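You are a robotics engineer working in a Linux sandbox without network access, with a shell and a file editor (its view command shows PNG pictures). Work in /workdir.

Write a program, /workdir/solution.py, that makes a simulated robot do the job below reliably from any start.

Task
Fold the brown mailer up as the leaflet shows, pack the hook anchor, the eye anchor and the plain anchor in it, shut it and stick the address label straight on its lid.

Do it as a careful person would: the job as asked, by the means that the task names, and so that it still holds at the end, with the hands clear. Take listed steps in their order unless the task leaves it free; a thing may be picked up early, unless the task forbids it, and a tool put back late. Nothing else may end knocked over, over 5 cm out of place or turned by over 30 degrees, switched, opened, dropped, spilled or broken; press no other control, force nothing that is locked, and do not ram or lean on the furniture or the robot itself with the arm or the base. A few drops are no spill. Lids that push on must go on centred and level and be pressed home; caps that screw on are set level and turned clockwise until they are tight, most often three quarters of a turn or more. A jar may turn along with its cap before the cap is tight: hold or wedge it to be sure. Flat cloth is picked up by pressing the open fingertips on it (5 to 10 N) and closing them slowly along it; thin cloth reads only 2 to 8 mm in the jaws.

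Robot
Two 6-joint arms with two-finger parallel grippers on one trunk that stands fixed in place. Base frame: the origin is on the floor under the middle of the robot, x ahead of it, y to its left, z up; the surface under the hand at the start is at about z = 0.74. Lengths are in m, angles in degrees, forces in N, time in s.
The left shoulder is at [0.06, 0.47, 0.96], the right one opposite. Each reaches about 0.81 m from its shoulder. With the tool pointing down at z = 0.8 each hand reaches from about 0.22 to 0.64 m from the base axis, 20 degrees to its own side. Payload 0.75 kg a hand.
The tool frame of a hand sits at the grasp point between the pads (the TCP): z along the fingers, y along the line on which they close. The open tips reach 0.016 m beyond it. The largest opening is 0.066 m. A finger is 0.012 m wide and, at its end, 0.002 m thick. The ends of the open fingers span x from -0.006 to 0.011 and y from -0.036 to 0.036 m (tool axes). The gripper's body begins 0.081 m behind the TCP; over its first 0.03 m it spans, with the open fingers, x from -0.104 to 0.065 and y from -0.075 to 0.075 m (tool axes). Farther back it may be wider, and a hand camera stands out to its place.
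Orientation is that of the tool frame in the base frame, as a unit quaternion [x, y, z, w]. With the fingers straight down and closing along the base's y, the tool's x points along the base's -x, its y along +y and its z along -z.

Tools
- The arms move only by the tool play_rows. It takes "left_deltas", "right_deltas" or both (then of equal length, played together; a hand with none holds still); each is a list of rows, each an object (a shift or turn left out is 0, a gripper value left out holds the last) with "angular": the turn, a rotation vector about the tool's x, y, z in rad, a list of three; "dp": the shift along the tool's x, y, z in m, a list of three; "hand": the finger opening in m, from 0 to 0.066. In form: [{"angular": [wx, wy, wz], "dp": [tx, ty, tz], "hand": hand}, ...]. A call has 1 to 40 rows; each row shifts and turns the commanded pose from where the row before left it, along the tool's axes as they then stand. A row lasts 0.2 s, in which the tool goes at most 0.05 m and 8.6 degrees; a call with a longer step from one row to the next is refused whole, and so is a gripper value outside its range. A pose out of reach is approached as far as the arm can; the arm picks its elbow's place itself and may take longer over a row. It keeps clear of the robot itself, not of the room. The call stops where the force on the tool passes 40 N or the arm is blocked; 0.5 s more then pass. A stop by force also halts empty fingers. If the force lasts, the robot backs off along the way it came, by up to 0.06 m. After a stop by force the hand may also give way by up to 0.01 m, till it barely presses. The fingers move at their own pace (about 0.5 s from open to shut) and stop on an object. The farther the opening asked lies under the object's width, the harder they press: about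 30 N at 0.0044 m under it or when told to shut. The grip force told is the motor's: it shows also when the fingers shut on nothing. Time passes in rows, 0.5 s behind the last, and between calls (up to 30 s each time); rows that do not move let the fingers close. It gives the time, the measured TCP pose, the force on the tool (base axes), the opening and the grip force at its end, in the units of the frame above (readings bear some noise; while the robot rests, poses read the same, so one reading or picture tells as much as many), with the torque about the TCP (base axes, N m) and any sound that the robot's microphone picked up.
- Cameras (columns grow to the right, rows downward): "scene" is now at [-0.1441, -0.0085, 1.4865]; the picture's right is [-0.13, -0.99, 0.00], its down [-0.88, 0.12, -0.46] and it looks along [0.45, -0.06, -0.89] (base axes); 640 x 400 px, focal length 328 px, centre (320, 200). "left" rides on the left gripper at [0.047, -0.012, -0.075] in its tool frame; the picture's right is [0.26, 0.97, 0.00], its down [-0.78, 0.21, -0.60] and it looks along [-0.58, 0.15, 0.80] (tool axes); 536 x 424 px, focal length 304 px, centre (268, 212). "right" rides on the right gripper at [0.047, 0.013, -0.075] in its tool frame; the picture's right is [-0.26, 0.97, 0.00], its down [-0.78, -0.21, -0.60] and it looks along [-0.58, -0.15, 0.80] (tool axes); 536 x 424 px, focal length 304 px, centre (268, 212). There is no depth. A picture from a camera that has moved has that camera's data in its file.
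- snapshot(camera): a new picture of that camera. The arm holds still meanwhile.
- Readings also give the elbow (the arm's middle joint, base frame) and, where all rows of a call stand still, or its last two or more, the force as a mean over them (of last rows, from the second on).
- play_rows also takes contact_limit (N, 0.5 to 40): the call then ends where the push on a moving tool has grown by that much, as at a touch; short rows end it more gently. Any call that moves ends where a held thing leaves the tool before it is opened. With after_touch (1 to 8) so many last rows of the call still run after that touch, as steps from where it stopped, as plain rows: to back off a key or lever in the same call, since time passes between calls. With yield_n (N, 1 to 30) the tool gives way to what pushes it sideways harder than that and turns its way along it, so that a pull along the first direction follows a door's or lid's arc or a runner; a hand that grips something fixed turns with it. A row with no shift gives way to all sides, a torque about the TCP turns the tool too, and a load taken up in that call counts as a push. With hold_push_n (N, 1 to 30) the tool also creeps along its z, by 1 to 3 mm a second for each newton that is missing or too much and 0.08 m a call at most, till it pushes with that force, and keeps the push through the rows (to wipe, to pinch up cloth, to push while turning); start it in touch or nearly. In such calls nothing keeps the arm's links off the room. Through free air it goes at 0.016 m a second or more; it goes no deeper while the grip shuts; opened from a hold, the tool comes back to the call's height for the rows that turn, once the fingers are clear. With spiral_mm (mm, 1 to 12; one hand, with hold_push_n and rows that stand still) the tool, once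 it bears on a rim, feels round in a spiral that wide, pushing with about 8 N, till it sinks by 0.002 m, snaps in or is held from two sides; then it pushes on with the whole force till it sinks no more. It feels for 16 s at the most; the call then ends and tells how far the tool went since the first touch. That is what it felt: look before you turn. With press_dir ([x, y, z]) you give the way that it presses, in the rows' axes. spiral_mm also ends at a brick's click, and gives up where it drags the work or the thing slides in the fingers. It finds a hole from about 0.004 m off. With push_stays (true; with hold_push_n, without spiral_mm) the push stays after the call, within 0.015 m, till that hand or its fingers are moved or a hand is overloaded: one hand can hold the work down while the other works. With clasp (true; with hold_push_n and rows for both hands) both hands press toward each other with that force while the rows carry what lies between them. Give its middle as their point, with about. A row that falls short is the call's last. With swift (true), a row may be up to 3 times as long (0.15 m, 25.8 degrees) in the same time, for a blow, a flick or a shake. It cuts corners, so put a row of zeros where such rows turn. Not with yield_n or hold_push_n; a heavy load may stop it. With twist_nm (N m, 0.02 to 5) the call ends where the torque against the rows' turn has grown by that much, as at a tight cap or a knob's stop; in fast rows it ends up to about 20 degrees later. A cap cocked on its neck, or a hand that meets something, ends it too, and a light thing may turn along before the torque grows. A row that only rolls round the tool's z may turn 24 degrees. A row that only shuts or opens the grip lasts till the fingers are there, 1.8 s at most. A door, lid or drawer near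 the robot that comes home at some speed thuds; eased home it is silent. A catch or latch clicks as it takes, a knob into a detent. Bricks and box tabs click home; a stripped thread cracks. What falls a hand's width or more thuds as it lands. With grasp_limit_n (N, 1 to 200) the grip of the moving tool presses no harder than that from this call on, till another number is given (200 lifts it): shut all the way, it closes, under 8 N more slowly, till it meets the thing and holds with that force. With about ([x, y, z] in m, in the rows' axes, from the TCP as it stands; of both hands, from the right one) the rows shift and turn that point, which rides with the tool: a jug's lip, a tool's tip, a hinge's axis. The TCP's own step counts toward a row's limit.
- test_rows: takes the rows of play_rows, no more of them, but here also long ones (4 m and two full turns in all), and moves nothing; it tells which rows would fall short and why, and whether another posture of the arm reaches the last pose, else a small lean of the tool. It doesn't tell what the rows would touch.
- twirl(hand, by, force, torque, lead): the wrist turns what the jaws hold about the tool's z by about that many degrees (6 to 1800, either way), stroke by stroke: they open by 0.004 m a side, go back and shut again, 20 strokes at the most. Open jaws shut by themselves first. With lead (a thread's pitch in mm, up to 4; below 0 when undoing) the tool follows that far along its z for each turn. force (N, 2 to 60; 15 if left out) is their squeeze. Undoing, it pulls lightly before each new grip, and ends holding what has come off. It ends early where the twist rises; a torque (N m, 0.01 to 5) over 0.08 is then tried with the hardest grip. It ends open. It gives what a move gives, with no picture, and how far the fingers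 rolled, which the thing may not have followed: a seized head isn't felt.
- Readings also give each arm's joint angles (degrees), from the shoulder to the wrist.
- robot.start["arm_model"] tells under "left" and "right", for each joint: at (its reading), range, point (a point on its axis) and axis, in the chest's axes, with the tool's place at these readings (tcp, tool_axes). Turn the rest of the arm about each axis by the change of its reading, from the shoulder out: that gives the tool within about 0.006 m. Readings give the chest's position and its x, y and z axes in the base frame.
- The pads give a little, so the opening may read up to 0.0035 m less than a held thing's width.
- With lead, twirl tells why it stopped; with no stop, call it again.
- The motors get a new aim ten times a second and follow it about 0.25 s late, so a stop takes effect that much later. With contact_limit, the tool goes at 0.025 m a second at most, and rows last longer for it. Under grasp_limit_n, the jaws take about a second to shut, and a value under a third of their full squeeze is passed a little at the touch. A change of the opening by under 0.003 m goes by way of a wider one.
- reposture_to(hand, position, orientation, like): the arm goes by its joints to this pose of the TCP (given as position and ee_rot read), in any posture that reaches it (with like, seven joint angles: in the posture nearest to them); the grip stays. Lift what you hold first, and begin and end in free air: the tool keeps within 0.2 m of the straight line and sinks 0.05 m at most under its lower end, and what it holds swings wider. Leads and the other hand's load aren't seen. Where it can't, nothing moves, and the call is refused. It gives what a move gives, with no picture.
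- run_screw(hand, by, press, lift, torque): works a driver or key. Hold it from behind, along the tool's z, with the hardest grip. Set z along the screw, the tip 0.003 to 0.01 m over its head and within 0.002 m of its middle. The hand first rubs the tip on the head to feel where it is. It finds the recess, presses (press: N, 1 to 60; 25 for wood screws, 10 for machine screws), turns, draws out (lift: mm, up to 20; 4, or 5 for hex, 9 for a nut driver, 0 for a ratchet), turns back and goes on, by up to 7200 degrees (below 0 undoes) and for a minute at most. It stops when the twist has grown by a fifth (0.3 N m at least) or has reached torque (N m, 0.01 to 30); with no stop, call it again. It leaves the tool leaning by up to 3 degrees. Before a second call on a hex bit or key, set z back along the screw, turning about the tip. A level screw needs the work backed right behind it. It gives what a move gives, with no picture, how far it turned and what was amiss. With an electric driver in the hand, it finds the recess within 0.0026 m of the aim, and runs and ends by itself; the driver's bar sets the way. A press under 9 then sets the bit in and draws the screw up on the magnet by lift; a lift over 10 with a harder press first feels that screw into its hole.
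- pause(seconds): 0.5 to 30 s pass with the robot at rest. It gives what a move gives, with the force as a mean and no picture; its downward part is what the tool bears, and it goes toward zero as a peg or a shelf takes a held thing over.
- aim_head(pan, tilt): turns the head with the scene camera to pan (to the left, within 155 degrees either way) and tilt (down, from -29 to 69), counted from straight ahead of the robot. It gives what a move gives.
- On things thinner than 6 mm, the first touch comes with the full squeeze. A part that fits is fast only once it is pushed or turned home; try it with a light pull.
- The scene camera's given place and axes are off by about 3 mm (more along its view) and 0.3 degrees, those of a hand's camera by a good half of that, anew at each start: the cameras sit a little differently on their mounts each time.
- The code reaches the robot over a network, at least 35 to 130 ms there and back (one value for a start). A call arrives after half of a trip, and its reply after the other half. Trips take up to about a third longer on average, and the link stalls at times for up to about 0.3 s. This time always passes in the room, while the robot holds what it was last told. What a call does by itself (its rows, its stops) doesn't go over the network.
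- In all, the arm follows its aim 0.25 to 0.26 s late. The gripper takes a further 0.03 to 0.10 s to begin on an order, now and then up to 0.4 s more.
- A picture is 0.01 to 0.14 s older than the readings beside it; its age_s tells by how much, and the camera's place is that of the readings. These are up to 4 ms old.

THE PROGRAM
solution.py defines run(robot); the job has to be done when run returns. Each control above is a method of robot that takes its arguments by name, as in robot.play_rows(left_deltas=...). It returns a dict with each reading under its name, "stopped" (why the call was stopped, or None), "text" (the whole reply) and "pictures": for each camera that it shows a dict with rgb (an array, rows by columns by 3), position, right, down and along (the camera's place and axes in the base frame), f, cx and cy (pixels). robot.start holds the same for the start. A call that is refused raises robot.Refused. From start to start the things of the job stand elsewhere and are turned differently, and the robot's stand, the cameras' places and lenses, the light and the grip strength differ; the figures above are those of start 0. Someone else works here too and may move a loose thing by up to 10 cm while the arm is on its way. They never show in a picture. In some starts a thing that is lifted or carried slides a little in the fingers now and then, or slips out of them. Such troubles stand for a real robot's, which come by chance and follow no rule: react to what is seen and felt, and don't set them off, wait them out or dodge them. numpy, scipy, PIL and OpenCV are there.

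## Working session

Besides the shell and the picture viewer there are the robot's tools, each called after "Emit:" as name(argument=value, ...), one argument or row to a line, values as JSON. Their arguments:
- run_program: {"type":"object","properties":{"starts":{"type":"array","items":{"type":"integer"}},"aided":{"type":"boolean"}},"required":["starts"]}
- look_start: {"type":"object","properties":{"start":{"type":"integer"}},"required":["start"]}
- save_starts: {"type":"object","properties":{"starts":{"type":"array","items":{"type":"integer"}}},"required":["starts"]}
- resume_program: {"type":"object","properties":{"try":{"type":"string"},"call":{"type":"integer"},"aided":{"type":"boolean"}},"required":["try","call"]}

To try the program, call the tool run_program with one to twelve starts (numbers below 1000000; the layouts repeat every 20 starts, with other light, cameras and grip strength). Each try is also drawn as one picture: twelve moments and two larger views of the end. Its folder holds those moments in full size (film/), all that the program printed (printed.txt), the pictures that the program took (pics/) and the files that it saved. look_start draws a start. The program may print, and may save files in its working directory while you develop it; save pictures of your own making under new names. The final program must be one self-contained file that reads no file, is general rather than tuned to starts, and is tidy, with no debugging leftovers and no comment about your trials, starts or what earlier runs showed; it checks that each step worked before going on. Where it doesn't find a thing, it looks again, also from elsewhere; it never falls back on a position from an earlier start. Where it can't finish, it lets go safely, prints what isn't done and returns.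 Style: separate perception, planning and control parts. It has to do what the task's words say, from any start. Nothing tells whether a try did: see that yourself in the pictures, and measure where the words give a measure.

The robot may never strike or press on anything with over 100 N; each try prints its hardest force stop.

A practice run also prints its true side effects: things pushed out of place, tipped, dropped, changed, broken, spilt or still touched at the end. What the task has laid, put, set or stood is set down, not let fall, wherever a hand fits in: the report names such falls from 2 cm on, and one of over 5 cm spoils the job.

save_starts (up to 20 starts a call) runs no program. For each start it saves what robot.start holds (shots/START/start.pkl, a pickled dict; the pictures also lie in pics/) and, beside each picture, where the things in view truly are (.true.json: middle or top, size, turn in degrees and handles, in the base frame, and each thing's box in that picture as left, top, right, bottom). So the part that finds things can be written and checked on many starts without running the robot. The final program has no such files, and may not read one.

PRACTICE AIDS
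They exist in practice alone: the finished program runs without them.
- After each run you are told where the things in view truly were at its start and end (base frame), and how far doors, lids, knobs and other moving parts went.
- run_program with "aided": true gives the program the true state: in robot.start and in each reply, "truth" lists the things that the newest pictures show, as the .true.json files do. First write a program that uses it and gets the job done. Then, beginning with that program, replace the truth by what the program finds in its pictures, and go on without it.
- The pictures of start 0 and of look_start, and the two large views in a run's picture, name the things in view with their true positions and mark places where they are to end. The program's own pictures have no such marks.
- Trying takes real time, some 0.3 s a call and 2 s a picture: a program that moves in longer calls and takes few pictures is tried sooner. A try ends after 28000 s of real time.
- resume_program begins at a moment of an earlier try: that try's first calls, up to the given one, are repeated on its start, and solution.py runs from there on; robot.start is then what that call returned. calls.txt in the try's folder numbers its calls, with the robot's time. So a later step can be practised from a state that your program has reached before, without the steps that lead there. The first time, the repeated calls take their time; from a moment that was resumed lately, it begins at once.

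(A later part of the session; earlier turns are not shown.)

Emit:
run_program(
  starts=[19,3,7,0,5,16],
  aided=true,
)

```text
start 19: the program ran to its end; ended at 713 s after 257 calls; force stops 4, the hardest at 42 N; side effects: none; picture: runs/058_start19/film.png
truly, at the start (base frame, m): brown mailer middle [0.255, -0.074, 0.741], turned -95.0 degrees; hook anchor middle [0.346, -0.319, 0.755], turned -90.0 degrees; brown mailer inside top [0.259, -0.074, 0.743], turned -95.0 degrees; eye anchor middle [0.411, -0.319, 0.755], turned -90.0 degrees; plain anchor middle [0.477, -0.3, 0.756], turned -90.0 degrees; address label middle [0.43, 0.26, 0.815], turned -91.0 degrees; brown mailer left back ear middle [0.349, 0.038, 0.741], turned to 0.0 degrees (shut 90.0, open 0.0); brown mailer left outer wall middle [0.266, 0.053, 0.741], turned to -0.0 degrees (shut 90.0, open 0.0); brown mailer left wall top middle [0.269, 0.086, 0.741], turned to 0.0 degrees (shut 90.0, open 0.0); brown mailer left lid wing middle [0.434, 0.019, 0.741], turned to 0.0 degrees (shut 90.0, open 0.0); brown mailer left inner wall middle [0.272, 0.117, 0.741], turned to 0.0 degrees (shut 90.0, open 0.0); brown mailer back wall middle [0.34, -0.081, 0.741], turned to -0.0 degrees (shut 90.0, open 0.0); brown mailer lid middle [0.424, -0.089, 0.741], turned to -0.0 degrees (shut 90.0, open 0.0); brown mailer tuck flap middle [0.503, -0.096, 0.741], turned to -0.0 degrees (shut 90.0, open 0.0); label feeder middle [0.473, 0.26, 0.777], turned -91.0 degrees; orange sample tray middle [0.41, -0.315, 0.748], turned -90.0 degrees
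truly, at the end (base frame, m): brown mailer middle [0.322, 0.07, 0.741], turned -87.0 degrees; hook anchor middle [0.353, -0.313, 0.755], turned -93.0 degrees; brown mailer inside top [0.326, 0.07, 0.743], turned -87.0 degrees; eye anchor middle [0.417, -0.316, 0.755], turned -93.0 degrees; plain anchor middle [0.485, -0.301, 0.756], turned -93.0 degrees; address label middle [0.43, 0.26, 0.815], turned -91.0 degrees; brown mailer left lid wing middle [0.383, 0.181, 0.855], turned to 0.2 degrees (shut 90.0, open 0.0); orange sample tray middle [0.417, -0.312, 0.748], turned -94.0 degrees; teal t-shirt middle [0.527, 0.519, 0.777]; brown mailer left inner wall middle [0.312, 0.261, 0.742], turned to 0.2 degrees (shut 90.0, open 0.0); label feeder middle [0.473, 0.26, 0.777], turned -91.0 degrees; blue shorts middle [0.532, -0.509, 0.772]; brown mailer left wall top middle [0.314, 0.229, 0.742], turned to 0.3 degrees (shut 90.0, open 0.0); brown mailer left back ear middle [0.376, 0.192, 0.769], turned to -3.6 degrees (shut 90.0, open 0.0); brown mailer left front ear middle [0.253, 0.186, 0.769], turned to -8.9 degrees (shut 90.0, open 0.0); brown mailer left outer wall middle [0.315, 0.197, 0.742], turned to 0.1 degrees (shut 90.0, open 0.0)
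truly, parts that move: brown mailer left back ear turns from 90 (shut) to 0 (open) degrees: 0 at the start, -16.7 to 0.3 on the way, -3.6 at the end; brown mailer left outer wall turns from 90 (shut) to 0 (open) degrees: -0 at the start, -1.3 to 2 on the way, 0.1 at the end; brown mailer left wall top turns from 90 (shut) to 0 (open) degrees: 0 at the start, -0.2 to 0.4 on the way, 0.3 at the end; brown mailer left lid wing turns from 90 (shut) to 0 (open) degrees: 0 at the start, -0.1 to 0.2 on the way, 0.2 at the end; brown mailer left inner wall turns from 90 (shut) to 0 (open) degrees: 0 at the start, 0 to 0.8 on the way, 0.2 at the end; brown mailer back wall turns from 90 (shut) to 0 (open) degrees: -0 at the start, -0.1 to 92 on the way, 84.7 at the end; brown mailer lid turns from 90 (shut) to 0 (open) degrees: -0 at the start, -0.1 to -0 on the way, -0 at the end; brown mailer tuck flap turns from 90 (shut) to 0 (open) degrees: -0 at the start, -1 to 0.4 on the way, -0.8 at the end
it at 40 N (the readings are from after the stop); the command []
247   work roll_side:2026 r(-7,-62,77) e(0.0,0.0,0.0) F(3,5,1) w59.3
Trying to roll the side on the right: a hand was stopped on its way.



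                                                                                                                                                                                                                                                                                                                                                                                                                                                                                                                                                                                                                                                                                                                                                                                                                                                                                                                                                                                                                                                                                                                                                                                                                                                                                                                                                                                                                                                                                                                                                                                                                                                                                                                                                                                                                                                                                                                                                                                                                                                                                                                                                                                                                                                                                        
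END 257 step 4/17 t=713 ['raise the front wall x2', 'roll the side on the right x4 FAILED']

start 3: the program ran to its end; ended at 599 s after 213 calls; force stops 1, the hardest at 40 N; side effects: none; picture: runs/058_start3/film.png
truly, at the start (base frame, m): brown mailer middle [0.285, -0.124, 0.741], turned -71.0 degrees; hook anchor middle [0.452, -0.336, 0.755], turned -99.0 degrees; brown mailer inside top [0.289, -0.122, 0.743], turned -71.0 degrees; eye anchor middle [0.517, -0.345, 0.755], turned -99.0 degrees; plain anchor middle [0.585, -0.337, 0.756], turned -99.0 degrees; address label middle [0.383, 0.292, 0.815], turned -90.0 degrees; brown mailer left back ear middle [0.325, 0.017, 0.741], turned to 0.0 degrees (shut 90.0, open 0.0); brown mailer left lid wing middle [0.41, 0.035, 0.741], turned to 0.0 degrees (shut 90.0, open 0.0); brown mailer back wall middle [0.366, -0.095, 0.741], turned to -0.0 degrees (shut 90.0, open 0.0); brown mailer left outer wall middle [0.243, -0.003, 0.741], turned to -0.0 degrees (shut 90.0, open 0.0); brown mailer lid middle [0.445, -0.068, 0.741], turned to -0.0 degrees (shut 90.0, open 0.0); brown mailer left wall top middle [0.232, 0.027, 0.741], turned to 0.0 degrees (shut 90.0, open 0.0); brown mailer left inner wall middle [0.222, 0.057, 0.741], turned to 0.0 degrees (shut 90.0, open 0.0); orange sample tray middle [0.517, -0.342, 0.748], turned -99.0 degrees; brown mailer tuck flap middle [0.521, -0.042, 0.741], turned to -0.0 degrees (shut 90.0, open 0.0); brown mailer right inner wall middle [0.348, -0.305, 0.741], turned to 0.0 degrees (shut 90.0, open 0.0)
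truly, at the end (base frame, m): brown mailer middle [0.3, -0.035, 0.798], turned -102.0 degrees; hook anchor middle [0.452, -0.336, 0.755], turned -99.0 degrees; brown mailer inside top [0.302, -0.036, 0.794], turned -102.0 degrees; eye anchor middle [0.517, -0.345, 0.755], turned -99.0 degrees; plain anchor middle [0.585, -0.337, 0.756], turned -99.0 degrees; address label middle [0.383, 0.292, 0.815], turned -90.0 degrees; label feeder middle [0.426, 0.292, 0.777], turned -90.0 degrees; teal t-shirt middle [0.527, 0.469, 0.777]; brown mailer right wall top middle [0.318, -0.177, 0.806], turned to 32.8 degrees (shut 90.0, open 0.0); brown mailer right inner wall middle [0.339, -0.156, 0.809], turned to 68.4 degrees (shut 90.0, open 0.0); brown mailer right front ear middle [0.303, -0.135, 0.838], turned to 87.5 degrees (shut 90.0, open 0.0); orange sample tray middle [0.517, -0.342, 0.748], turned -99.0 degrees; brown mailer right outer wall middle [0.297, -0.154, 0.801], turned to 51.5 degrees (shut 90.0, open 0.0); blue shorts middle [0.532, -0.559, 0.772]; brown mailer left inner wall middle [0.344, 0.151, 0.801], turned to 0.9 degrees (shut 90.0, open 0.0); brown mailer left front ear middle [0.338, 0.077, 0.87], turned to -14.8 degrees (shut 90.0, open 0.0)
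truly, parts that move: brown mailer left back ear turns from 90 (shut) to 0 (open) degrees: 0 at the start, -20.3 to 0.7 on the way, -6.8 at the end; brown mailer left lid wing turns from 90 (shut) to 0 (open) degrees: 0 at the start, 0 to 0.5 on the way, 0.4 at the end; brown mailer back wall turns from 90 (shut) to 0 (open) degrees: -0 at the start, -0.1 to 100.4 on the way, 81.4 at the end; brown mailer left outer wall turns from 90 (shut) to 0 (open) degrees: -0 at the start, -1.9 to 3.2 on the way, 2.4 at the end; brown mailer lid turns from 90 (shut) to 0 (open) degrees: -0 at the start, -0.3 to 0.1 on the way, -0.3 at the end; brown mailer left wall top turns from 90 (shut) to 0 (open) degrees: 0 at the start, -0.2 to 1.1 on the way, 1.1 at the end; brown mailer left inner wall turns from 90 (shut) to 0 (open) degrees: 0 at the start, 0 to 1 on the way, 0.9 at the end; brown mailer tuck flap turns from 90 (shut) to 0 (open) degrees: -0 at the start, -0 to -0 on the way, 0 at the end
3? Ri17/68? 3s
211 search NO 0.35/101 err(52.5,42.8,-0.5,2.8) at(300,-35,-12) TILT79 Ro40/52? Rt0/33? Ri17/68? 2s
Trying to roll the side on the right: the mailer, the tray or the label is not to be seen.



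                                                                                                                                                                                                                                                                                                                                                                                                                                                                                                                                                                                                                                                                                                                                                                                                                                                                                                                                                                                                                                                                                                                                                                                                                                                                                                                                                                                                                                                                                                                                                                                                                                                                                                                                                                                                                                                                                                                                                                                                                                                                                                                                                                                                                                                                                        
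END 212 step 4/17 t=599 ['raise the back wall x2', 'roll the side on the right x1 FAILED']

start 7: the program ran to its end; ended at 742 s after 283 calls; force stops 5, the hardest at 43 N; side effects: none; picture: runs/058_start7/film.png
truly, at the start (base frame, m): brown mailer middle [0.323, -0.001, 0.741], turned -104.0 degrees; hook anchor middle [0.396, -0.319, 0.755], turned -90.0 degrees; brown mailer inside top [0.327, -0.002, 0.743], turned -104.0 degrees; eye anchor middle [0.461, -0.319, 0.755], turned -90.0 degrees; plain anchor middle [0.527, -0.3, 0.756], turned -90.0 degrees; address label middle [0.49, 0.299, 0.815], turned -118.0 degrees; brown mailer left outer wall middle [0.353, 0.123, 0.741], turned to -0.0 degrees (shut 90.0, open 0.0); brown mailer left wall top middle [0.361, 0.155, 0.741], turned to 0.0 degrees (shut 90.0, open 0.0); brown mailer left back ear middle [0.433, 0.096, 0.741], turned to 0.0 degrees (shut 90.0, open 0.0); brown mailer left front ear middle [0.269, 0.136, 0.741], turned to -0.0 degrees (shut 90.0, open 0.0); brown mailer left inner wall middle [0.368, 0.185, 0.741], turned to 0.0 degrees (shut 90.0, open 0.0); brown mailer back wall middle [0.406, -0.021, 0.741], turned to -0.0 degrees (shut 90.0, open 0.0); brown mailer front wall middle [0.24, 0.019, 0.741], turned to 0.0 degrees (shut 90.0, open 0.0); brown mailer left lid wing middle [0.514, 0.064, 0.741], turned to 0.0 degrees (shut 90.0, open 0.0); brown mailer lid middle [0.487, -0.041, 0.741], turned to -0.0 degrees (shut 90.0, open 0.0); brown mailer right outer wall middle [0.292, -0.125, 0.741], turned to -0.0 degrees (shut 90.0, open 0.0)
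truly, at the end (base frame, m): brown mailer middle [0.371, 0.074, 0.741], turned -84.0 degrees; hook anchor middle [0.396, -0.319, 0.755], turned -90.0 degrees; brown mailer inside top [0.375, 0.074, 0.743], turned -84.0 degrees; eye anchor middle [0.461, -0.319, 0.755], turned -90.0 degrees; plain anchor middle [0.527, -0.3, 0.756], turned -90.0 degrees; address label middle [0.49, 0.299, 0.815], turned -118.0 degrees; brown mailer left lid wing middle [0.423, 0.189, 0.855], turned to 0.7 degrees (shut 90.0, open 0.0); brown mailer left inner wall middle [0.349, 0.264, 0.742], turned to 0.1 degrees (shut 90.0, open 0.0); orange sample tray middle [0.46, -0.315, 0.748], turned -90.0 degrees; brown mailer left wall top middle [0.353, 0.233, 0.742], turned to 0.2 degrees (shut 90.0, open 0.0); label feeder middle [0.528, 0.279, 0.777], turned -118.0 degrees; brown mailer left back ear middle [0.419, 0.2, 0.769], turned to -8.2 degrees (shut 90.0, open 0.0); brown mailer left front ear middle [0.295, 0.186, 0.769], turned to -11.3 degrees (shut 90.0, open 0.0); teal t-shirt middle [0.577, 0.519, 0.777]; brown mailer left outer wall middle [0.357, 0.201, 0.741], turned to -0.0 degrees (shut 90.0, open 0.0); blue shorts middle [0.582, -0.509, 0.772]
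truly, parts that move: brown mailer left outer wall turns from 90 (shut) to 0 (open) degrees: -0 at the start, -3 to 1.9 on the way, -0 at the end; brown mailer left wall top turns from 90 (shut) to 0 (open) degrees: 0 at the start, -0.2 to 0.7 on the way, 0.2 at the end; brown mailer left back ear turns from 90 (shut) to 0 (open) degrees: 0 at the start, -22.5 to 1.1 on the way, -8.2 at the end; brown mailer left front ear turns from 90 (shut) to 0 (open) degrees: -0 at the start, -28.2 to 0.4 on the way, -11.3 at the end; brown mailer left inner wall turns from 90 (shut) to 0 (open) degrees: 0 at the start, 0 to 1.5 on the way, 0.1 at the end; brown mailer back wall turns from 90 (shut) to 0 (open) degrees: -0 at the start, -0.1 to 92.4 on the way, 86 at the end; brown mailer front wall turns from 90 (shut) to 0 (open) degrees: 0 at the start, 0 to 147.1 on the way, 86.2 at the end; brown mailer left lid wing turns from 90 (shut) to 0 (open) degrees: 0 at the start, 0 to 0.8 on the way, 0.7 at the end
re from after the stop); the command []
273   work roll_side:2026 r(-4,-63,74) e(0.0,0.0,0.0) F(8,6,2) w53.6
Trying to roll the side on the right: a hand was stopped on its way.



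                                                                                                                                                                                                                                                                                                                                                                                                                                                                                                                                                                                                                                                                                                                                                                                                                                                                                                                                                                                                                                                                                                                                                                                                                                                                                                                                                                                                                                                                                                                                                                                                                                                                                                                                                                                                                                                                                                                                                                                                                                                                                                                                                                                                                                                                                        
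END 283 step 4/17 t=742 ['raise the front wall x3', 'raise the back wall x2', 'roll the side on the right x4 FAILED']

start 0: the program ran to its end; ended at 696 s after 261 calls; force stops 2, the hardest at 40 N; side effects: none; picture: runs/058_start0/film.png
truly, at the start (base frame, m): brown mailer middle [0.329, 0.023, 0.741], turned -116.0 degrees; hook anchor middle [0.398, -0.319, 0.755], turned -89.0 degrees; brown mailer inside top [0.332, 0.021, 0.743], turned -116.0 degrees; eye anchor middle [0.463, -0.319, 0.755], turned -90.0 degrees; plain anchor middle [0.529, -0.3, 0.756], turned -90.0 degrees; address label middle [0.513, 0.257, 0.815], turned -82.0 degrees; brown mailer front wall middle [0.252, 0.06, 0.741], turned to 0.0 degrees (shut 90.0, open 0.0); brown mailer left front ear middle [0.306, 0.167, 0.741], turned to -0.0 degrees (shut 90.0, open 0.0); brown mailer left outer wall middle [0.385, 0.137, 0.741], turned to -0.0 degrees (shut 90.0, open 0.0); brown mailer back wall middle [0.406, -0.015, 0.741], turned to -0.0 degrees (shut 90.0, open 0.0); brown mailer right outer wall middle [0.273, -0.092, 0.741], turned to -0.0 degrees (shut 90.0, open 0.0); brown mailer left wall top middle [0.399, 0.166, 0.741], turned to 0.0 degrees (shut 90.0, open 0.0); brown mailer right wall top middle [0.258, -0.121, 0.741], turned to 0.0 degrees (shut 90.0, open 0.0); orange sample tray middle [0.462, -0.315, 0.748], turned -90.0 degrees; brown mailer left back ear middle [0.457, 0.093, 0.741], turned to 0.0 degrees (shut 90.0, open 0.0); brown mailer right back ear middle [0.352, -0.122, 0.741], turned to 0.0 degrees (shut 90.0, open 0.0)
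truly, at the end (base frame, m): brown mailer middle [0.336, 0.072, 0.741], turned -83.0 degrees; hook anchor middle [0.398, -0.319, 0.755], turned -89.0 degrees; brown mailer inside top [0.34, 0.073, 0.743], turned -83.0 degrees; eye anchor middle [0.463, -0.319, 0.755], turned -90.0 degrees; plain anchor middle [0.529, -0.3, 0.756], turned -90.0 degrees; address label middle [0.513, 0.257, 0.815], turned -82.0 degrees; brown mailer left lid wing middle [0.388, 0.187, 0.855], turned to 0.4 degrees (shut 90.0, open 0.0); brown mailer left inner wall middle [0.314, 0.262, 0.742], turned to 0.1 degrees (shut 90.0, open 0.0); orange sample tray middle [0.462, -0.315, 0.748], turned -90.0 degrees; brown mailer left wall top middle [0.317, 0.231, 0.742], turned to 0.2 degrees (shut 90.0, open 0.0); brown mailer left back ear middle [0.383, 0.198, 0.769], turned to -7.3 degrees (shut 90.0, open 0.0); brown mailer left front ear middle [0.259, 0.183, 0.769], turned to -11.2 degrees (shut 90.0, open 0.0); brown mailer left outer wall middle [0.321, 0.199, 0.742], turned to 0.2 degrees (shut 90.0, open 0.0); brown mailer tuck flap middle [0.406, 0.081, 0.934], turned to -0.0 degrees (shut 90.0, open 0.0); teal t-shirt middle [0.577, 0.519, 0.777]; blue shorts middle [0.582, -0.509, 0.772]
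truly, parts that move: brown mailer front wall turns from 90 (shut) to 0 (open) degrees: 0 at the start, 0 to 146.7 on the way, 86.1 at the end; brown mailer left front ear turns from 90 (shut) to 0 (open) degrees: -0 at the start, -27.9 to 0.1 on the way, -11.2 at the end; brown mailer left outer wall turns from 90 (shut) to 0 (open) degrees: -0 at the start, -2.6 to 1.9 on the way, 0.2 at the end; brown mailer back wall turns from 90 (shut) to 0 (open) degrees: -0 at the start, -0.1 to 92.1 on the way, 86 at the end; brown mailer right outer wall turns from 90 (shut) to 0 (open) degrees: -0 at the start, -0.2 to 90.4 on the way, 50.8 at the end; brown mailer left wall top turns from 90 (shut) to 0 (open) degrees: 0 at the start, -0.2 to 0.6 on the way, 0.2 at the end; brown mailer right wall top turns from 90 (shut) to 0 (open) degrees: 0 at the start, 0 to 60.7 on the way, 31.8 at the end; brown mailer left back ear turns from 90 (shut) to 0 (open) degrees: 0 at the start, -21.1 to 0.6 on the way, -7.3 at the end
2/66?
257 right NO 0.54/125 err(4.7,0.0,-0.3,-0.4) at(336,72,7) Ro46/51? Rt78/32? Ri102/66?
Trying to roll the side on the right: the mailer does not look as expected.



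                                                                                                                                                                                                                                                                                                                                                                                                                                                                                                                                                                                                                                                                                                                                                                                                                                                                                                                                                                                                                                                                                                                                                                                                                                                                                                                                                                                                                                                                                                                                                                                                                                                                                                                                                                                                                                                                                                                                                                                                                                                                                                                                                                                                                                                                                        
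END 261 step 4/17 t=696 ['raise the front wall x2', 'fold the ears in on the right x2', 'roll the side on the right x4 FAILED']

start 5: the program ran to its end; ended at 713 s after 234 calls; force stops 1, the hardest at 40 N; side effects: none; picture: runs/058_start5/film.png
truly, at the start (base frame, m): brown mailer middle [0.3, -0.077, 0.741], turned -81.0 degrees; hook anchor middle [0.305, -0.387, 0.755], turned -176.0 degrees; brown mailer inside top [0.304, -0.076, 0.743], turned -81.0 degrees; eye anchor middle [0.309, -0.452, 0.755], turned -176.0 degrees; plain anchor middle [0.333, -0.517, 0.756], turned -176.0 degrees; address label middle [0.382, 0.304, 0.815], turned -102.0 degrees; brown mailer left outer wall middle [0.279, 0.049, 0.741], turned to -0.0 degrees (shut 90.0, open 0.0); brown mailer left wall top middle [0.274, 0.081, 0.741], turned to 0.0 degrees (shut 90.0, open 0.0); brown mailer left front ear middle [0.198, 0.028, 0.741], turned to -0.0 degrees (shut 90.0, open 0.0); brown mailer front wall middle [0.216, -0.09, 0.741], turned to 0.0 degrees (shut 90.0, open 0.0); brown mailer left back ear middle [0.364, 0.055, 0.741], turned to 0.0 degrees (shut 90.0, open 0.0); brown mailer back wall middle [0.384, -0.063, 0.741], turned to -0.0 degrees (shut 90.0, open 0.0); orange sample tray middle [0.313, -0.451, 0.748], turned -176.0 degrees; brown mailer left inner wall middle [0.269, 0.113, 0.741], turned to 0.0 degrees (shut 90.0, open 0.0); brown mailer right inner wall middle [0.33, -0.266, 0.741], turned to 0.0 degrees (shut 90.0, open 0.0); brown mailer left lid wing middle [0.451, 0.057, 0.741], turned to 0.0 degrees (shut 90.0, open 0.0)
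truly, at the end (base frame, m): brown mailer middle [0.345, 0.011, 0.741], turned -99.0 degrees; hook anchor middle [0.305, -0.387, 0.755], turned -176.0 degrees; brown mailer inside top [0.349, 0.01, 0.743], turned -99.0 degrees; eye anchor middle [0.309, -0.452, 0.755], turned -176.0 degrees; plain anchor middle [0.333, -0.517, 0.756], turned -176.0 degrees; address label middle [0.382, 0.304, 0.815], turned -102.0 degrees; orange sample tray middle [0.313, -0.451, 0.748], turned -176.0 degrees; label feeder middle [0.424, 0.295, 0.777], turned -102.0 degrees; teal t-shirt middle [0.527, 0.469, 0.777]; blue shorts middle [0.532, -0.559, 0.772]; brown mailer right lid wing middle [0.396, -0.107, 0.855], turned to 0.2 degrees (shut 90.0, open 0.0); brown mailer left inner wall middle [0.374, 0.2, 0.742], turned to 0.1 degrees (shut 90.0, open 0.0); brown mailer left lid wing middle [0.429, 0.107, 0.855], turned to 0.4 degrees (shut 90.0, open 0.0); brown mailer right wall top middle [0.325, -0.123, 0.79], turned to 30.3 degrees (shut 90.0, open 0.0); brown mailer left wall top middle [0.369, 0.169, 0.742], turned to 0.3 degrees (shut 90.0, open 0.0); brown mailer right inner wall middle [0.328, -0.1, 0.808], turned to 67.1 degrees (shut 90.0, open 0.0)
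truly, parts that move: brown mailer left outer wall turns from 90 (shut) to 0 (open) degrees: -0 at the start, -0.5 to 2.4 on the way, 0.2 at the end; brown mailer left wall top turns from 90 (shut) to 0 (open) degrees: 0 at the start, -0.2 to 0.5 on the way, 0.3 at the end; brown mailer left front ear turns from 90 (shut) to 0 (open) degrees: -0 at the start, -25.9 to -0 on the way, -9.8 at the end; brown mailer front wall turns from 90 (shut) to 0 (open) degrees: 0 at the start, 0 to 145.6 on the way, 85.6 at the end; brown mailer left back ear turns from 90 (shut) to 0 (open) degrees: 0 at the start, -14.8 to 0.7 on the way, 0.5 at the end; brown mailer back wall turns from 90 (shut) to 0 (open) degrees: -0 at the start, -0.1 to 92.1 on the way, 84.1 at the end; brown mailer left inner wall turns from 90 (shut) to 0 (open) degrees: 0 at the start, 0 to 0.4 on the way, 0.1 at the end; brown mailer right inner wall turns from 90 (shut) to 0 (open) degrees: 0 at the start, 0 to 122.4 on the way, 67.1 at the end
1.5,0.2) at(345,11,-9) rbe90/85 Ro49/51? Rt78/30? Ri102/67?
230 right NO 0.49/124 err(-0.2,0.1,1.5,0.2) at(345,11,-9) rbe90/85 Ro49/51? Rt78/30? Ri102/67?
Trying to roll the side on the right: the mailer does not look as expected.



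                                                                                                                                                                                                                                                                                                                                                                                                                                                                                                                                                                                                                                                                                                                                                                                                                                                                                                                                                                                                                                                                                                                                                                                                                                                                                                                                                                                                                                                                                                                                                                                                                                                                                                                                                                                                                                                                                                                                                                                                                                                                                                                                                                                                                                                                                        
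END 234 step 4/17 t=713 ['roll the side on the right x4 FAILED']

start 16: the program ran to its end; ended at 689 s after 238 calls; force stops 1, the hardest at 40 N; side effects: none; picture: runs/058_start16/film.png
truly, at the start (base frame, m): brown mailer middle [0.335, 0.02, 0.741], turned -83.0 degrees; hook anchor middle [0.628, -0.264, 0.755], turned 100.0 degrees; brown mailer inside top [0.339, 0.021, 0.743], turned -83.0 degrees; eye anchor middle [0.564, -0.275, 0.755], turned 100.0 degrees; plain anchor middle [0.502, -0.305, 0.756], turned 100.0 degrees; address label middle [0.395, 0.322, 0.815], turned -98.0 degrees; brown mailer left outer wall middle [0.319, 0.147, 0.741], turned to -0.0 degrees (shut 90.0, open 0.0); brown mailer back wall middle [0.42, 0.031, 0.741], turned to -0.0 degrees (shut 90.0, open 0.0); brown mailer left back ear middle [0.403, 0.15, 0.741], turned to 0.0 degrees (shut 90.0, open 0.0); brown mailer left wall top middle [0.315, 0.179, 0.741], turned to 0.0 degrees (shut 90.0, open 0.0); brown mailer front wall middle [0.251, 0.009, 0.741], turned to 0.0 degrees (shut 90.0, open 0.0); brown mailer left front ear middle [0.236, 0.128, 0.741], turned to -0.0 degrees (shut 90.0, open 0.0); brown mailer left inner wall middle [0.311, 0.21, 0.741], turned to 0.0 degrees (shut 90.0, open 0.0); brown mailer lid middle [0.503, 0.042, 0.741], turned to -0.0 degrees (shut 90.0, open 0.0); brown mailer left lid wing middle [0.49, 0.149, 0.741], turned to 0.0 degrees (shut 90.0, open 0.0); brown mailer right outer wall middle [0.352, -0.106, 0.741], turned to -0.0 degrees (shut 90.0, open 0.0)
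truly, at the end (base frame, m): brown mailer middle [0.349, 0.035, 0.741], turned -89.0 degrees; hook anchor middle [0.628, -0.264, 0.755], turned 100.0 degrees; brown mailer inside top [0.353, 0.036, 0.743], turned -89.0 degrees; eye anchor middle [0.564, -0.275, 0.755], turned 100.0 degrees; plain anchor middle [0.502, -0.305, 0.756], turned 100.0 degrees; address label middle [0.395, 0.322, 0.815], turned -98.0 degrees; label feeder middle [0.438, 0.316, 0.777], turned -98.0 degrees; brown mailer left lid wing middle [0.416, 0.145, 0.855], turned to 0.2 degrees (shut 90.0, open 0.0); brown mailer left inner wall middle [0.345, 0.227, 0.743], turned to 0.5 degrees (shut 90.0, open 0.0); teal t-shirt middle [0.577, 0.519, 0.777]; brown mailer left wall top middle [0.346, 0.195, 0.742], turned to 0.5 degrees (shut 90.0, open 0.0); blue shorts middle [0.582, -0.509, 0.772]; brown mailer left back ear middle [0.41, 0.156, 0.769], turned to -7.3 degrees (shut 90.0, open 0.0); brown mailer left front ear middle [0.282, 0.153, 0.769], turned to -13.3 degrees (shut 90.0, open 0.0); brown mailer left outer wall middle [0.347, 0.163, 0.742], turned to 0.5 degrees (shut 90.0, open 0.0); orange sample tray middle [0.565, -0.278, 0.748], turned 100.0 degrees
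truly, parts that move: brown mailer left outer wall turns from 90 (shut) to 0 (open) degrees: -0 at the start, -2.3 to 1 on the way, 0.5 at the end; brown mailer back wall turns from 90 (shut) to 0 (open) degrees: -0 at the start, -0 to 91.4 on the way, 83.5 at the end; brown mailer left back ear turns from 90 (shut) to 0 (open) degrees: 0 at the start, -21.1 to 0.3 on the way, -7.3 at the end; brown mailer left wall top turns from 90 (shut) to 0 (open) degrees: 0 at the start, -0.2 to 0.7 on the way, 0.5 at the end; brown mailer front wall turns from 90 (shut) to 0 (open) degrees: 0 at the start, 0 to 147.7 on the way, 84.6 at the end; brown mailer left front ear turns from 90 (shut) to 0 (open) degrees: -0 at the start, -31.3 to -0 on the way, -13.3 at the end; brown mailer left inner wall turns from 90 (shut) to 0 (open) degrees: 0 at the start, -0.1 to 1.3 on the way, 0.5 at the end; brown mailer lid turns from 90 (shut) to 0 (open) degrees: -0 at the start, -0 to 0.2 on the way, -0 at the end
,-1.7) F(1,-3,11) w0.0
231 right NO 0.47/68 err(-3.3,4.5,0.9,0.6) at(349,32,1) Rt-10/116
231 right NO 0.42/74 err(-3.3,4.5,0.9,0.6) at(349,32,1) Rt-10/116
Trying to roll the side on the right: the mailer does not look as expected.



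                                                                                                                                                                                                                                                                                                                                                                                                                                                                                                                                                                                                                                                                                                                                                                                                                                                                                                                                                                                                                                                                                                                                                                                                                                                                                                                                                                                                                                                                                                                                                                                                                                                                                                                                                                                                                                                                                                                                                                                                                                                                                                                                                                                                                                                                                        
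END 238 step 4/17 t=689 ['roll the side on the right x4 FAILED']
```

```bash
cd /workdir; wc -l src/*; cat mk.sh pr.sh; ls runs | tail -20
```

```text
   302 src/a_geom.py
   459 src/b_percept.py
   131 src/b_things.py
   225 src/c_control.py
   547 src/c_plan.py
   550 src/e_job.py
   125 src/z_dev.py
  2339 total
#!/bin/bash
# usage: mk.sh "RESUME" "UNTIL"   |   mk.sh final
cd /workdir
cat src/a_geom.py src/b_percept.py src/b_things.py src/c_plan.py src/c_control.py src/e_job.py > solution.py
if [ "$1" != final ]; then cat src/z_dev.py >> solution.py; echo "RESUME=${1:-None}; UNTIL=${2:-None}; $3" >> solution.py; fi
python3 -m py_compile solution.py && wc -l solution.py
#!/bin/bash
# pr.sh run [grep pattern]
for d in /workdir/runs/$1*; do echo "=== $d"; grep -v '^ *$' $d/printed.txt | grep -E "${2:-.}" | cut -c1-${3:-200}; done
051_start18
052_start18
053_start0
053_start10
053_start19
053_start5
054_start19
055_start10
055_start19
056_start19
057_start10
057_start19
057_start3
057_start7
058_start0
058_start16
058_start19
058_start3
058_start5
058_start7
```

```bash
cd /workdir; cat src/c_control.py
```

```text
# ======================================================================================
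# Control
# ======================================================================================

class Failed(Exception):
    """A step of the job could not be done."""


JOINT_LAG = vec(0.40, 0.60, 0.58, 0.25, 0.2, 0.4)       # degrees lost to friction
JOINT_STIFFNESS = vec(48, 265, 240, 10.4, 37, 10.4)     # N m per radian


class Arm:
    """What is known of one arm; makes the rows that bring it to true poses."""

    def __init__(self, side, reading):
        self.side, self.name = side, HAND[side]
        self.offsets = np.zeros(6)      # true joint angles less the read ones
        self.bias = np.zeros(6)         # commanded lead that makes up for sag
        self.update(reading)
        self.gap = min(self.width, OPEN)
        self.resync()
        self.unsure = False             # whether its command is only guessed

    def update(self, reading):
        name = self.name
        self.read = Pose(1000 * vec(*reading[name + '_position']),
                         Rotation.from_quat(reading[name + '_ee_rot']).as_matrix())
        self.width = 1000 * reading[name + '_width']
        self.felt = vec(*reading[name + '_ft_force'])
        q = np.delete(reading[name + '_joint angles'], 2)
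        J = jacobian(self.side, q) * np.pi / 180
        self.q = q + np.linalg.pinv(J) @ (self.read(TIP) - forward(self.side, q).p)

    def resync(self):
        """After a stop, the arm has sagged from the pose that it took as its command."""
        self.command = forward(self.side, self.q + self.bias) @ Pose(-TIP, np.eye(3))
        self.goal, self.q_goal = self.pose, self.q
        self.slack, self.force, self.unsure = np.zeros(6), np.zeros(3), True

    def fell_short(self):
        """The robot has moved the command by an untold amount: guesses it from the pose."""
        lead = forward(self.side, self.q_goal).p - self.read(TIP)
        self.command = Pose(self.command.p - lead, self.command.R)
        self.unsure = True

    def calibrate(self, offsets):
        self.offsets = offsets
        self.goal = forward(self.side, self.q_goal + offsets)

    @property
    def pose(self):
        return forward(self.side, self.q + self.offsets)

    def row_to(self, goal, gap, force):
        q = inverse(self.side, goal, self.q_goal)
        if not allowed(q):
            raise Failed(f'a pose is out of the {self.name} arm\'s reach')
        q = q - self.offsets
        self.slack = np.clip(self.slack + (q - self.q_goal) / 0.08, -1, 1)
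        if force.any() and np.allclose(q, self.q_goal):
            self.slack *= 0.3
        push = np.degrees(jacobian(self.side, q).T @ force / 1000 / JOINT_STIFFNESS)
        command = (forward(self.side, q + JOINT_LAG * self.slack + self.bias + push)
                   @ Pose(-TIP, np.eye(3)))
        step = self.command.inv @ command
        shift, spin = at_most(step.p, 49), at_most(rotvec(step.R), np.radians(8.5))
        self.command = self.command @ Pose(shift, from_rotvec(spin))
        self.goal, self.q_goal, self.gap, self.force = goal, q, gap, force
        return {'dp': (shift / 1000).tolist(), 'angular': spin.tolist(), 'hand': float(np.clip(gap / 1000, 0, 0.066))}

    def learn(self):
        """Leads the joints by what they still lack, and takes up their friction that way."""
        if not self.force.any():
            lack = self.q_goal - self.q
            self.bias = np.clip(self.bias + 0.7 * np.clip(lack, -2, 2), -4, 4)
            self.slack = np.where(np.abs(lack) > 0.2 * JOINT_LAG, np.sign(lack), self.slack)


class Arms:
    """Moves the hands along way points given in a frame of choice."""

    SPEED, TURN_RATE, FORCE_RATE, MOST_ROWS, ASTRAY = 35.0, 6.5, 6.0, 40, 25.0
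    LEAST_GAP_CHANGE = 3.2

    def __init__(self, robot):
        self.robot = robot
        self.arm = {side: Arm(side, robot.start) for side in HAND}
        self.frame = WORLD
        self.clicks = 0

    def at(self, side):
        """Where the fingertips are, by the readings."""
        return self.frame.inv @ self.arm[side].pose

    def goal(self, side):
        return self.frame.inv @ self.arm[side].goal

    def take(self, reply):
        for arm in self.arm.values():
            arm.update(reply)
        self.clicks += reply['text'].count('click')
        return reply

    def wait(self, seconds):
        self.take(self.robot.pause(seconds=seconds))

    def spelled_out(self, side, ways, count):
        """`count` way points with nothing left out, in the base frame."""
        arm, frame = self.arm[side], self.frame
        path = [Way(*arm.goal, arm.gap, None, arm.force)]
        for way in (list(ways) + [Way()] * count)[:count]:
            last = path[-1]
            path.append(Way(last.p if way.p is None else frame(way.p),
                            last.R if way.R is None else frame.R @ way.R,
                            last.gap if way.gap is None else way.gap, way.speed or self.SPEED,
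                            last.force if way.force is None else frame.R @ way.force))
        return path[1:]

    def rows(self, legs):
        """The rows that bring each hand to its next way point, all in the same time."""
        starts, count = {}, 1
        for side, way in legs.items():
            arm = self.arm[side]
            spin = rotvec(arm.goal.R.T @ way.R)
            starts[side] = arm.goal, spin, arm.gap, arm.force
            count = max(count, np.linalg.norm(way.p - arm.goal.p) / way.speed,
                        np.degrees(np.linalg.norm(spin)) / self.TURN_RATE,
                        np.linalg.norm(way.force - arm.force) / self.FORCE_RATE)
        rows = []
        for share in steps(0, 1, 1 / (count - 1e-6)):
            rows.append({})
            for side, (pose, spin, gap, force) in starts.items():
                way = legs[side]
                goal = Pose(pose.p + share * (way.p - pose.p), pose.R @ from_rotvec(share * spin))
                jumps = max(abs(way.gap - gap) // self.LEAST_GAP_CHANGE, 1)
                rows[-1][side] = self.arm[side].row_to(
                    goal, gap + round(share * jumps) / jumps * (way.gap - gap),
                    force + share * (way.force - force))
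        return rows

    def send(self, legs, **options):
        """Plays the legs. Gives None, or why they were stopped and in which leg."""
        before = {side: copy(arm) for side, arm in self.arm.items()}
        try:
            rows = [(index, row) for index, leg in enumerate(legs) for row in self.rows(leg)]
        except Failed:
            self.arm = before
            raise
        short = set()
        for first in range(0, len(rows), self.MOST_ROWS):
            batch = rows[first:first + self.MOST_ROWS]
            deltas = {HAND[side] + '_deltas': [row[side] for _, row in batch] for side in legs[0]}
            reply = self.take(self.robot.play_rows(**deltas, **options))
            if reply['stopped']:
                number = re.search(r'row (\d+)', reply['stopped'])
                index, row = batch[min(int(number[1]) if number else 1, len(batch)) - 1]
                for side, arm in self.arm.items():
                    arm.resync()
                    arm.gap = 1000 * row[side]['hand'] if side in row else arm.gap
                return reply['stopped'], index
            for arm in self.arm.values():
                if f'{arm.name} hand out of reach' in reply['text']:
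                    short.add(arm)
        for arm in short:
            arm.fell_short()
        for arm in self.arm.values():
            if np.linalg.norm(arm.pose.p - arm.goal.p) > self.ASTRAY:
                arm.resync()
                return 'astray', len(legs)
        return None

    def play(self, paths, learn=False, carrying=False, **options):
        """Plays way points for one or both hands together. Tells whether all were played.

        Card that slides out from between the fingers stops a call; that is played on."""
        count = max(map(len, paths.values()))
        pressing = [side for side, arm in self.arm.items() if arm.force.any()]
        full = {side: self.spelled_out(side, paths.get(side, ()), count)
                for side in {*paths, *pressing}}
        sides, first = list(paths), 0
        for _ in range(8):
            stop = self.send([{side: full[side][i] for side in sides} for i in range(first, count)],
                             **options)
            if stop is None:
                for side in paths if learn else ():
                    self.arm[side].learn()
                return True
            if carrying or 'left the tool' not in stop[0]:
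                break
            sides, first = list(full), first + stop[1]
        return False

    def move(self, side, *ways, **options):
        return self.play({side: ways}, **options)

    def reposture(self, side, q):
        """Goes by the joints to these true joint angles."""
        arm = self.arm[side]
        tcp = forward(side, q - arm.offsets) @ Pose(-TIP, np.eye(3))
        self.take(self.robot.reposture_to(
            hand=arm.name, position=(tcp.p / 1000).tolist(),
            orientation=Rotation.from_matrix(tcp.R).as_quat().tolist(),
            like=np.insert(q - arm.offsets, 2, 0).tolist()))
        arm.bias = np.clip(arm.bias, -1, 1) * [1, 1, 1, 0, 0, 0]
        arm.resync()
        arm.command, arm.unsure = tcp, False

    def turn_over(self, side, q):
        """Goes to these joint angles at once, or in two swings if one would be too wide."""
        try:
            self.reposture(side, q)
        except self.robot.Refused:
            halfway = (self.arm[side].q + q) / 2
            halfway[4] = np.copysign(max(abs(halfway[4]), 15), halfway[4])
            self.reposture(side, halfway)
            self.reposture(side, q)

    def can_go(self, side, *poses, wrist=None):
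        """Whether a hand can go straight through poses, ending with this bend of the wrist."""
        arm = self.arm[side]
        q = follow(side, arm.q_goal + arm.offsets, [arm.goal] + [self.frame @ pose for pose in poses])
        return q is not None and wrist in (None, np.sign(q[4]))
```

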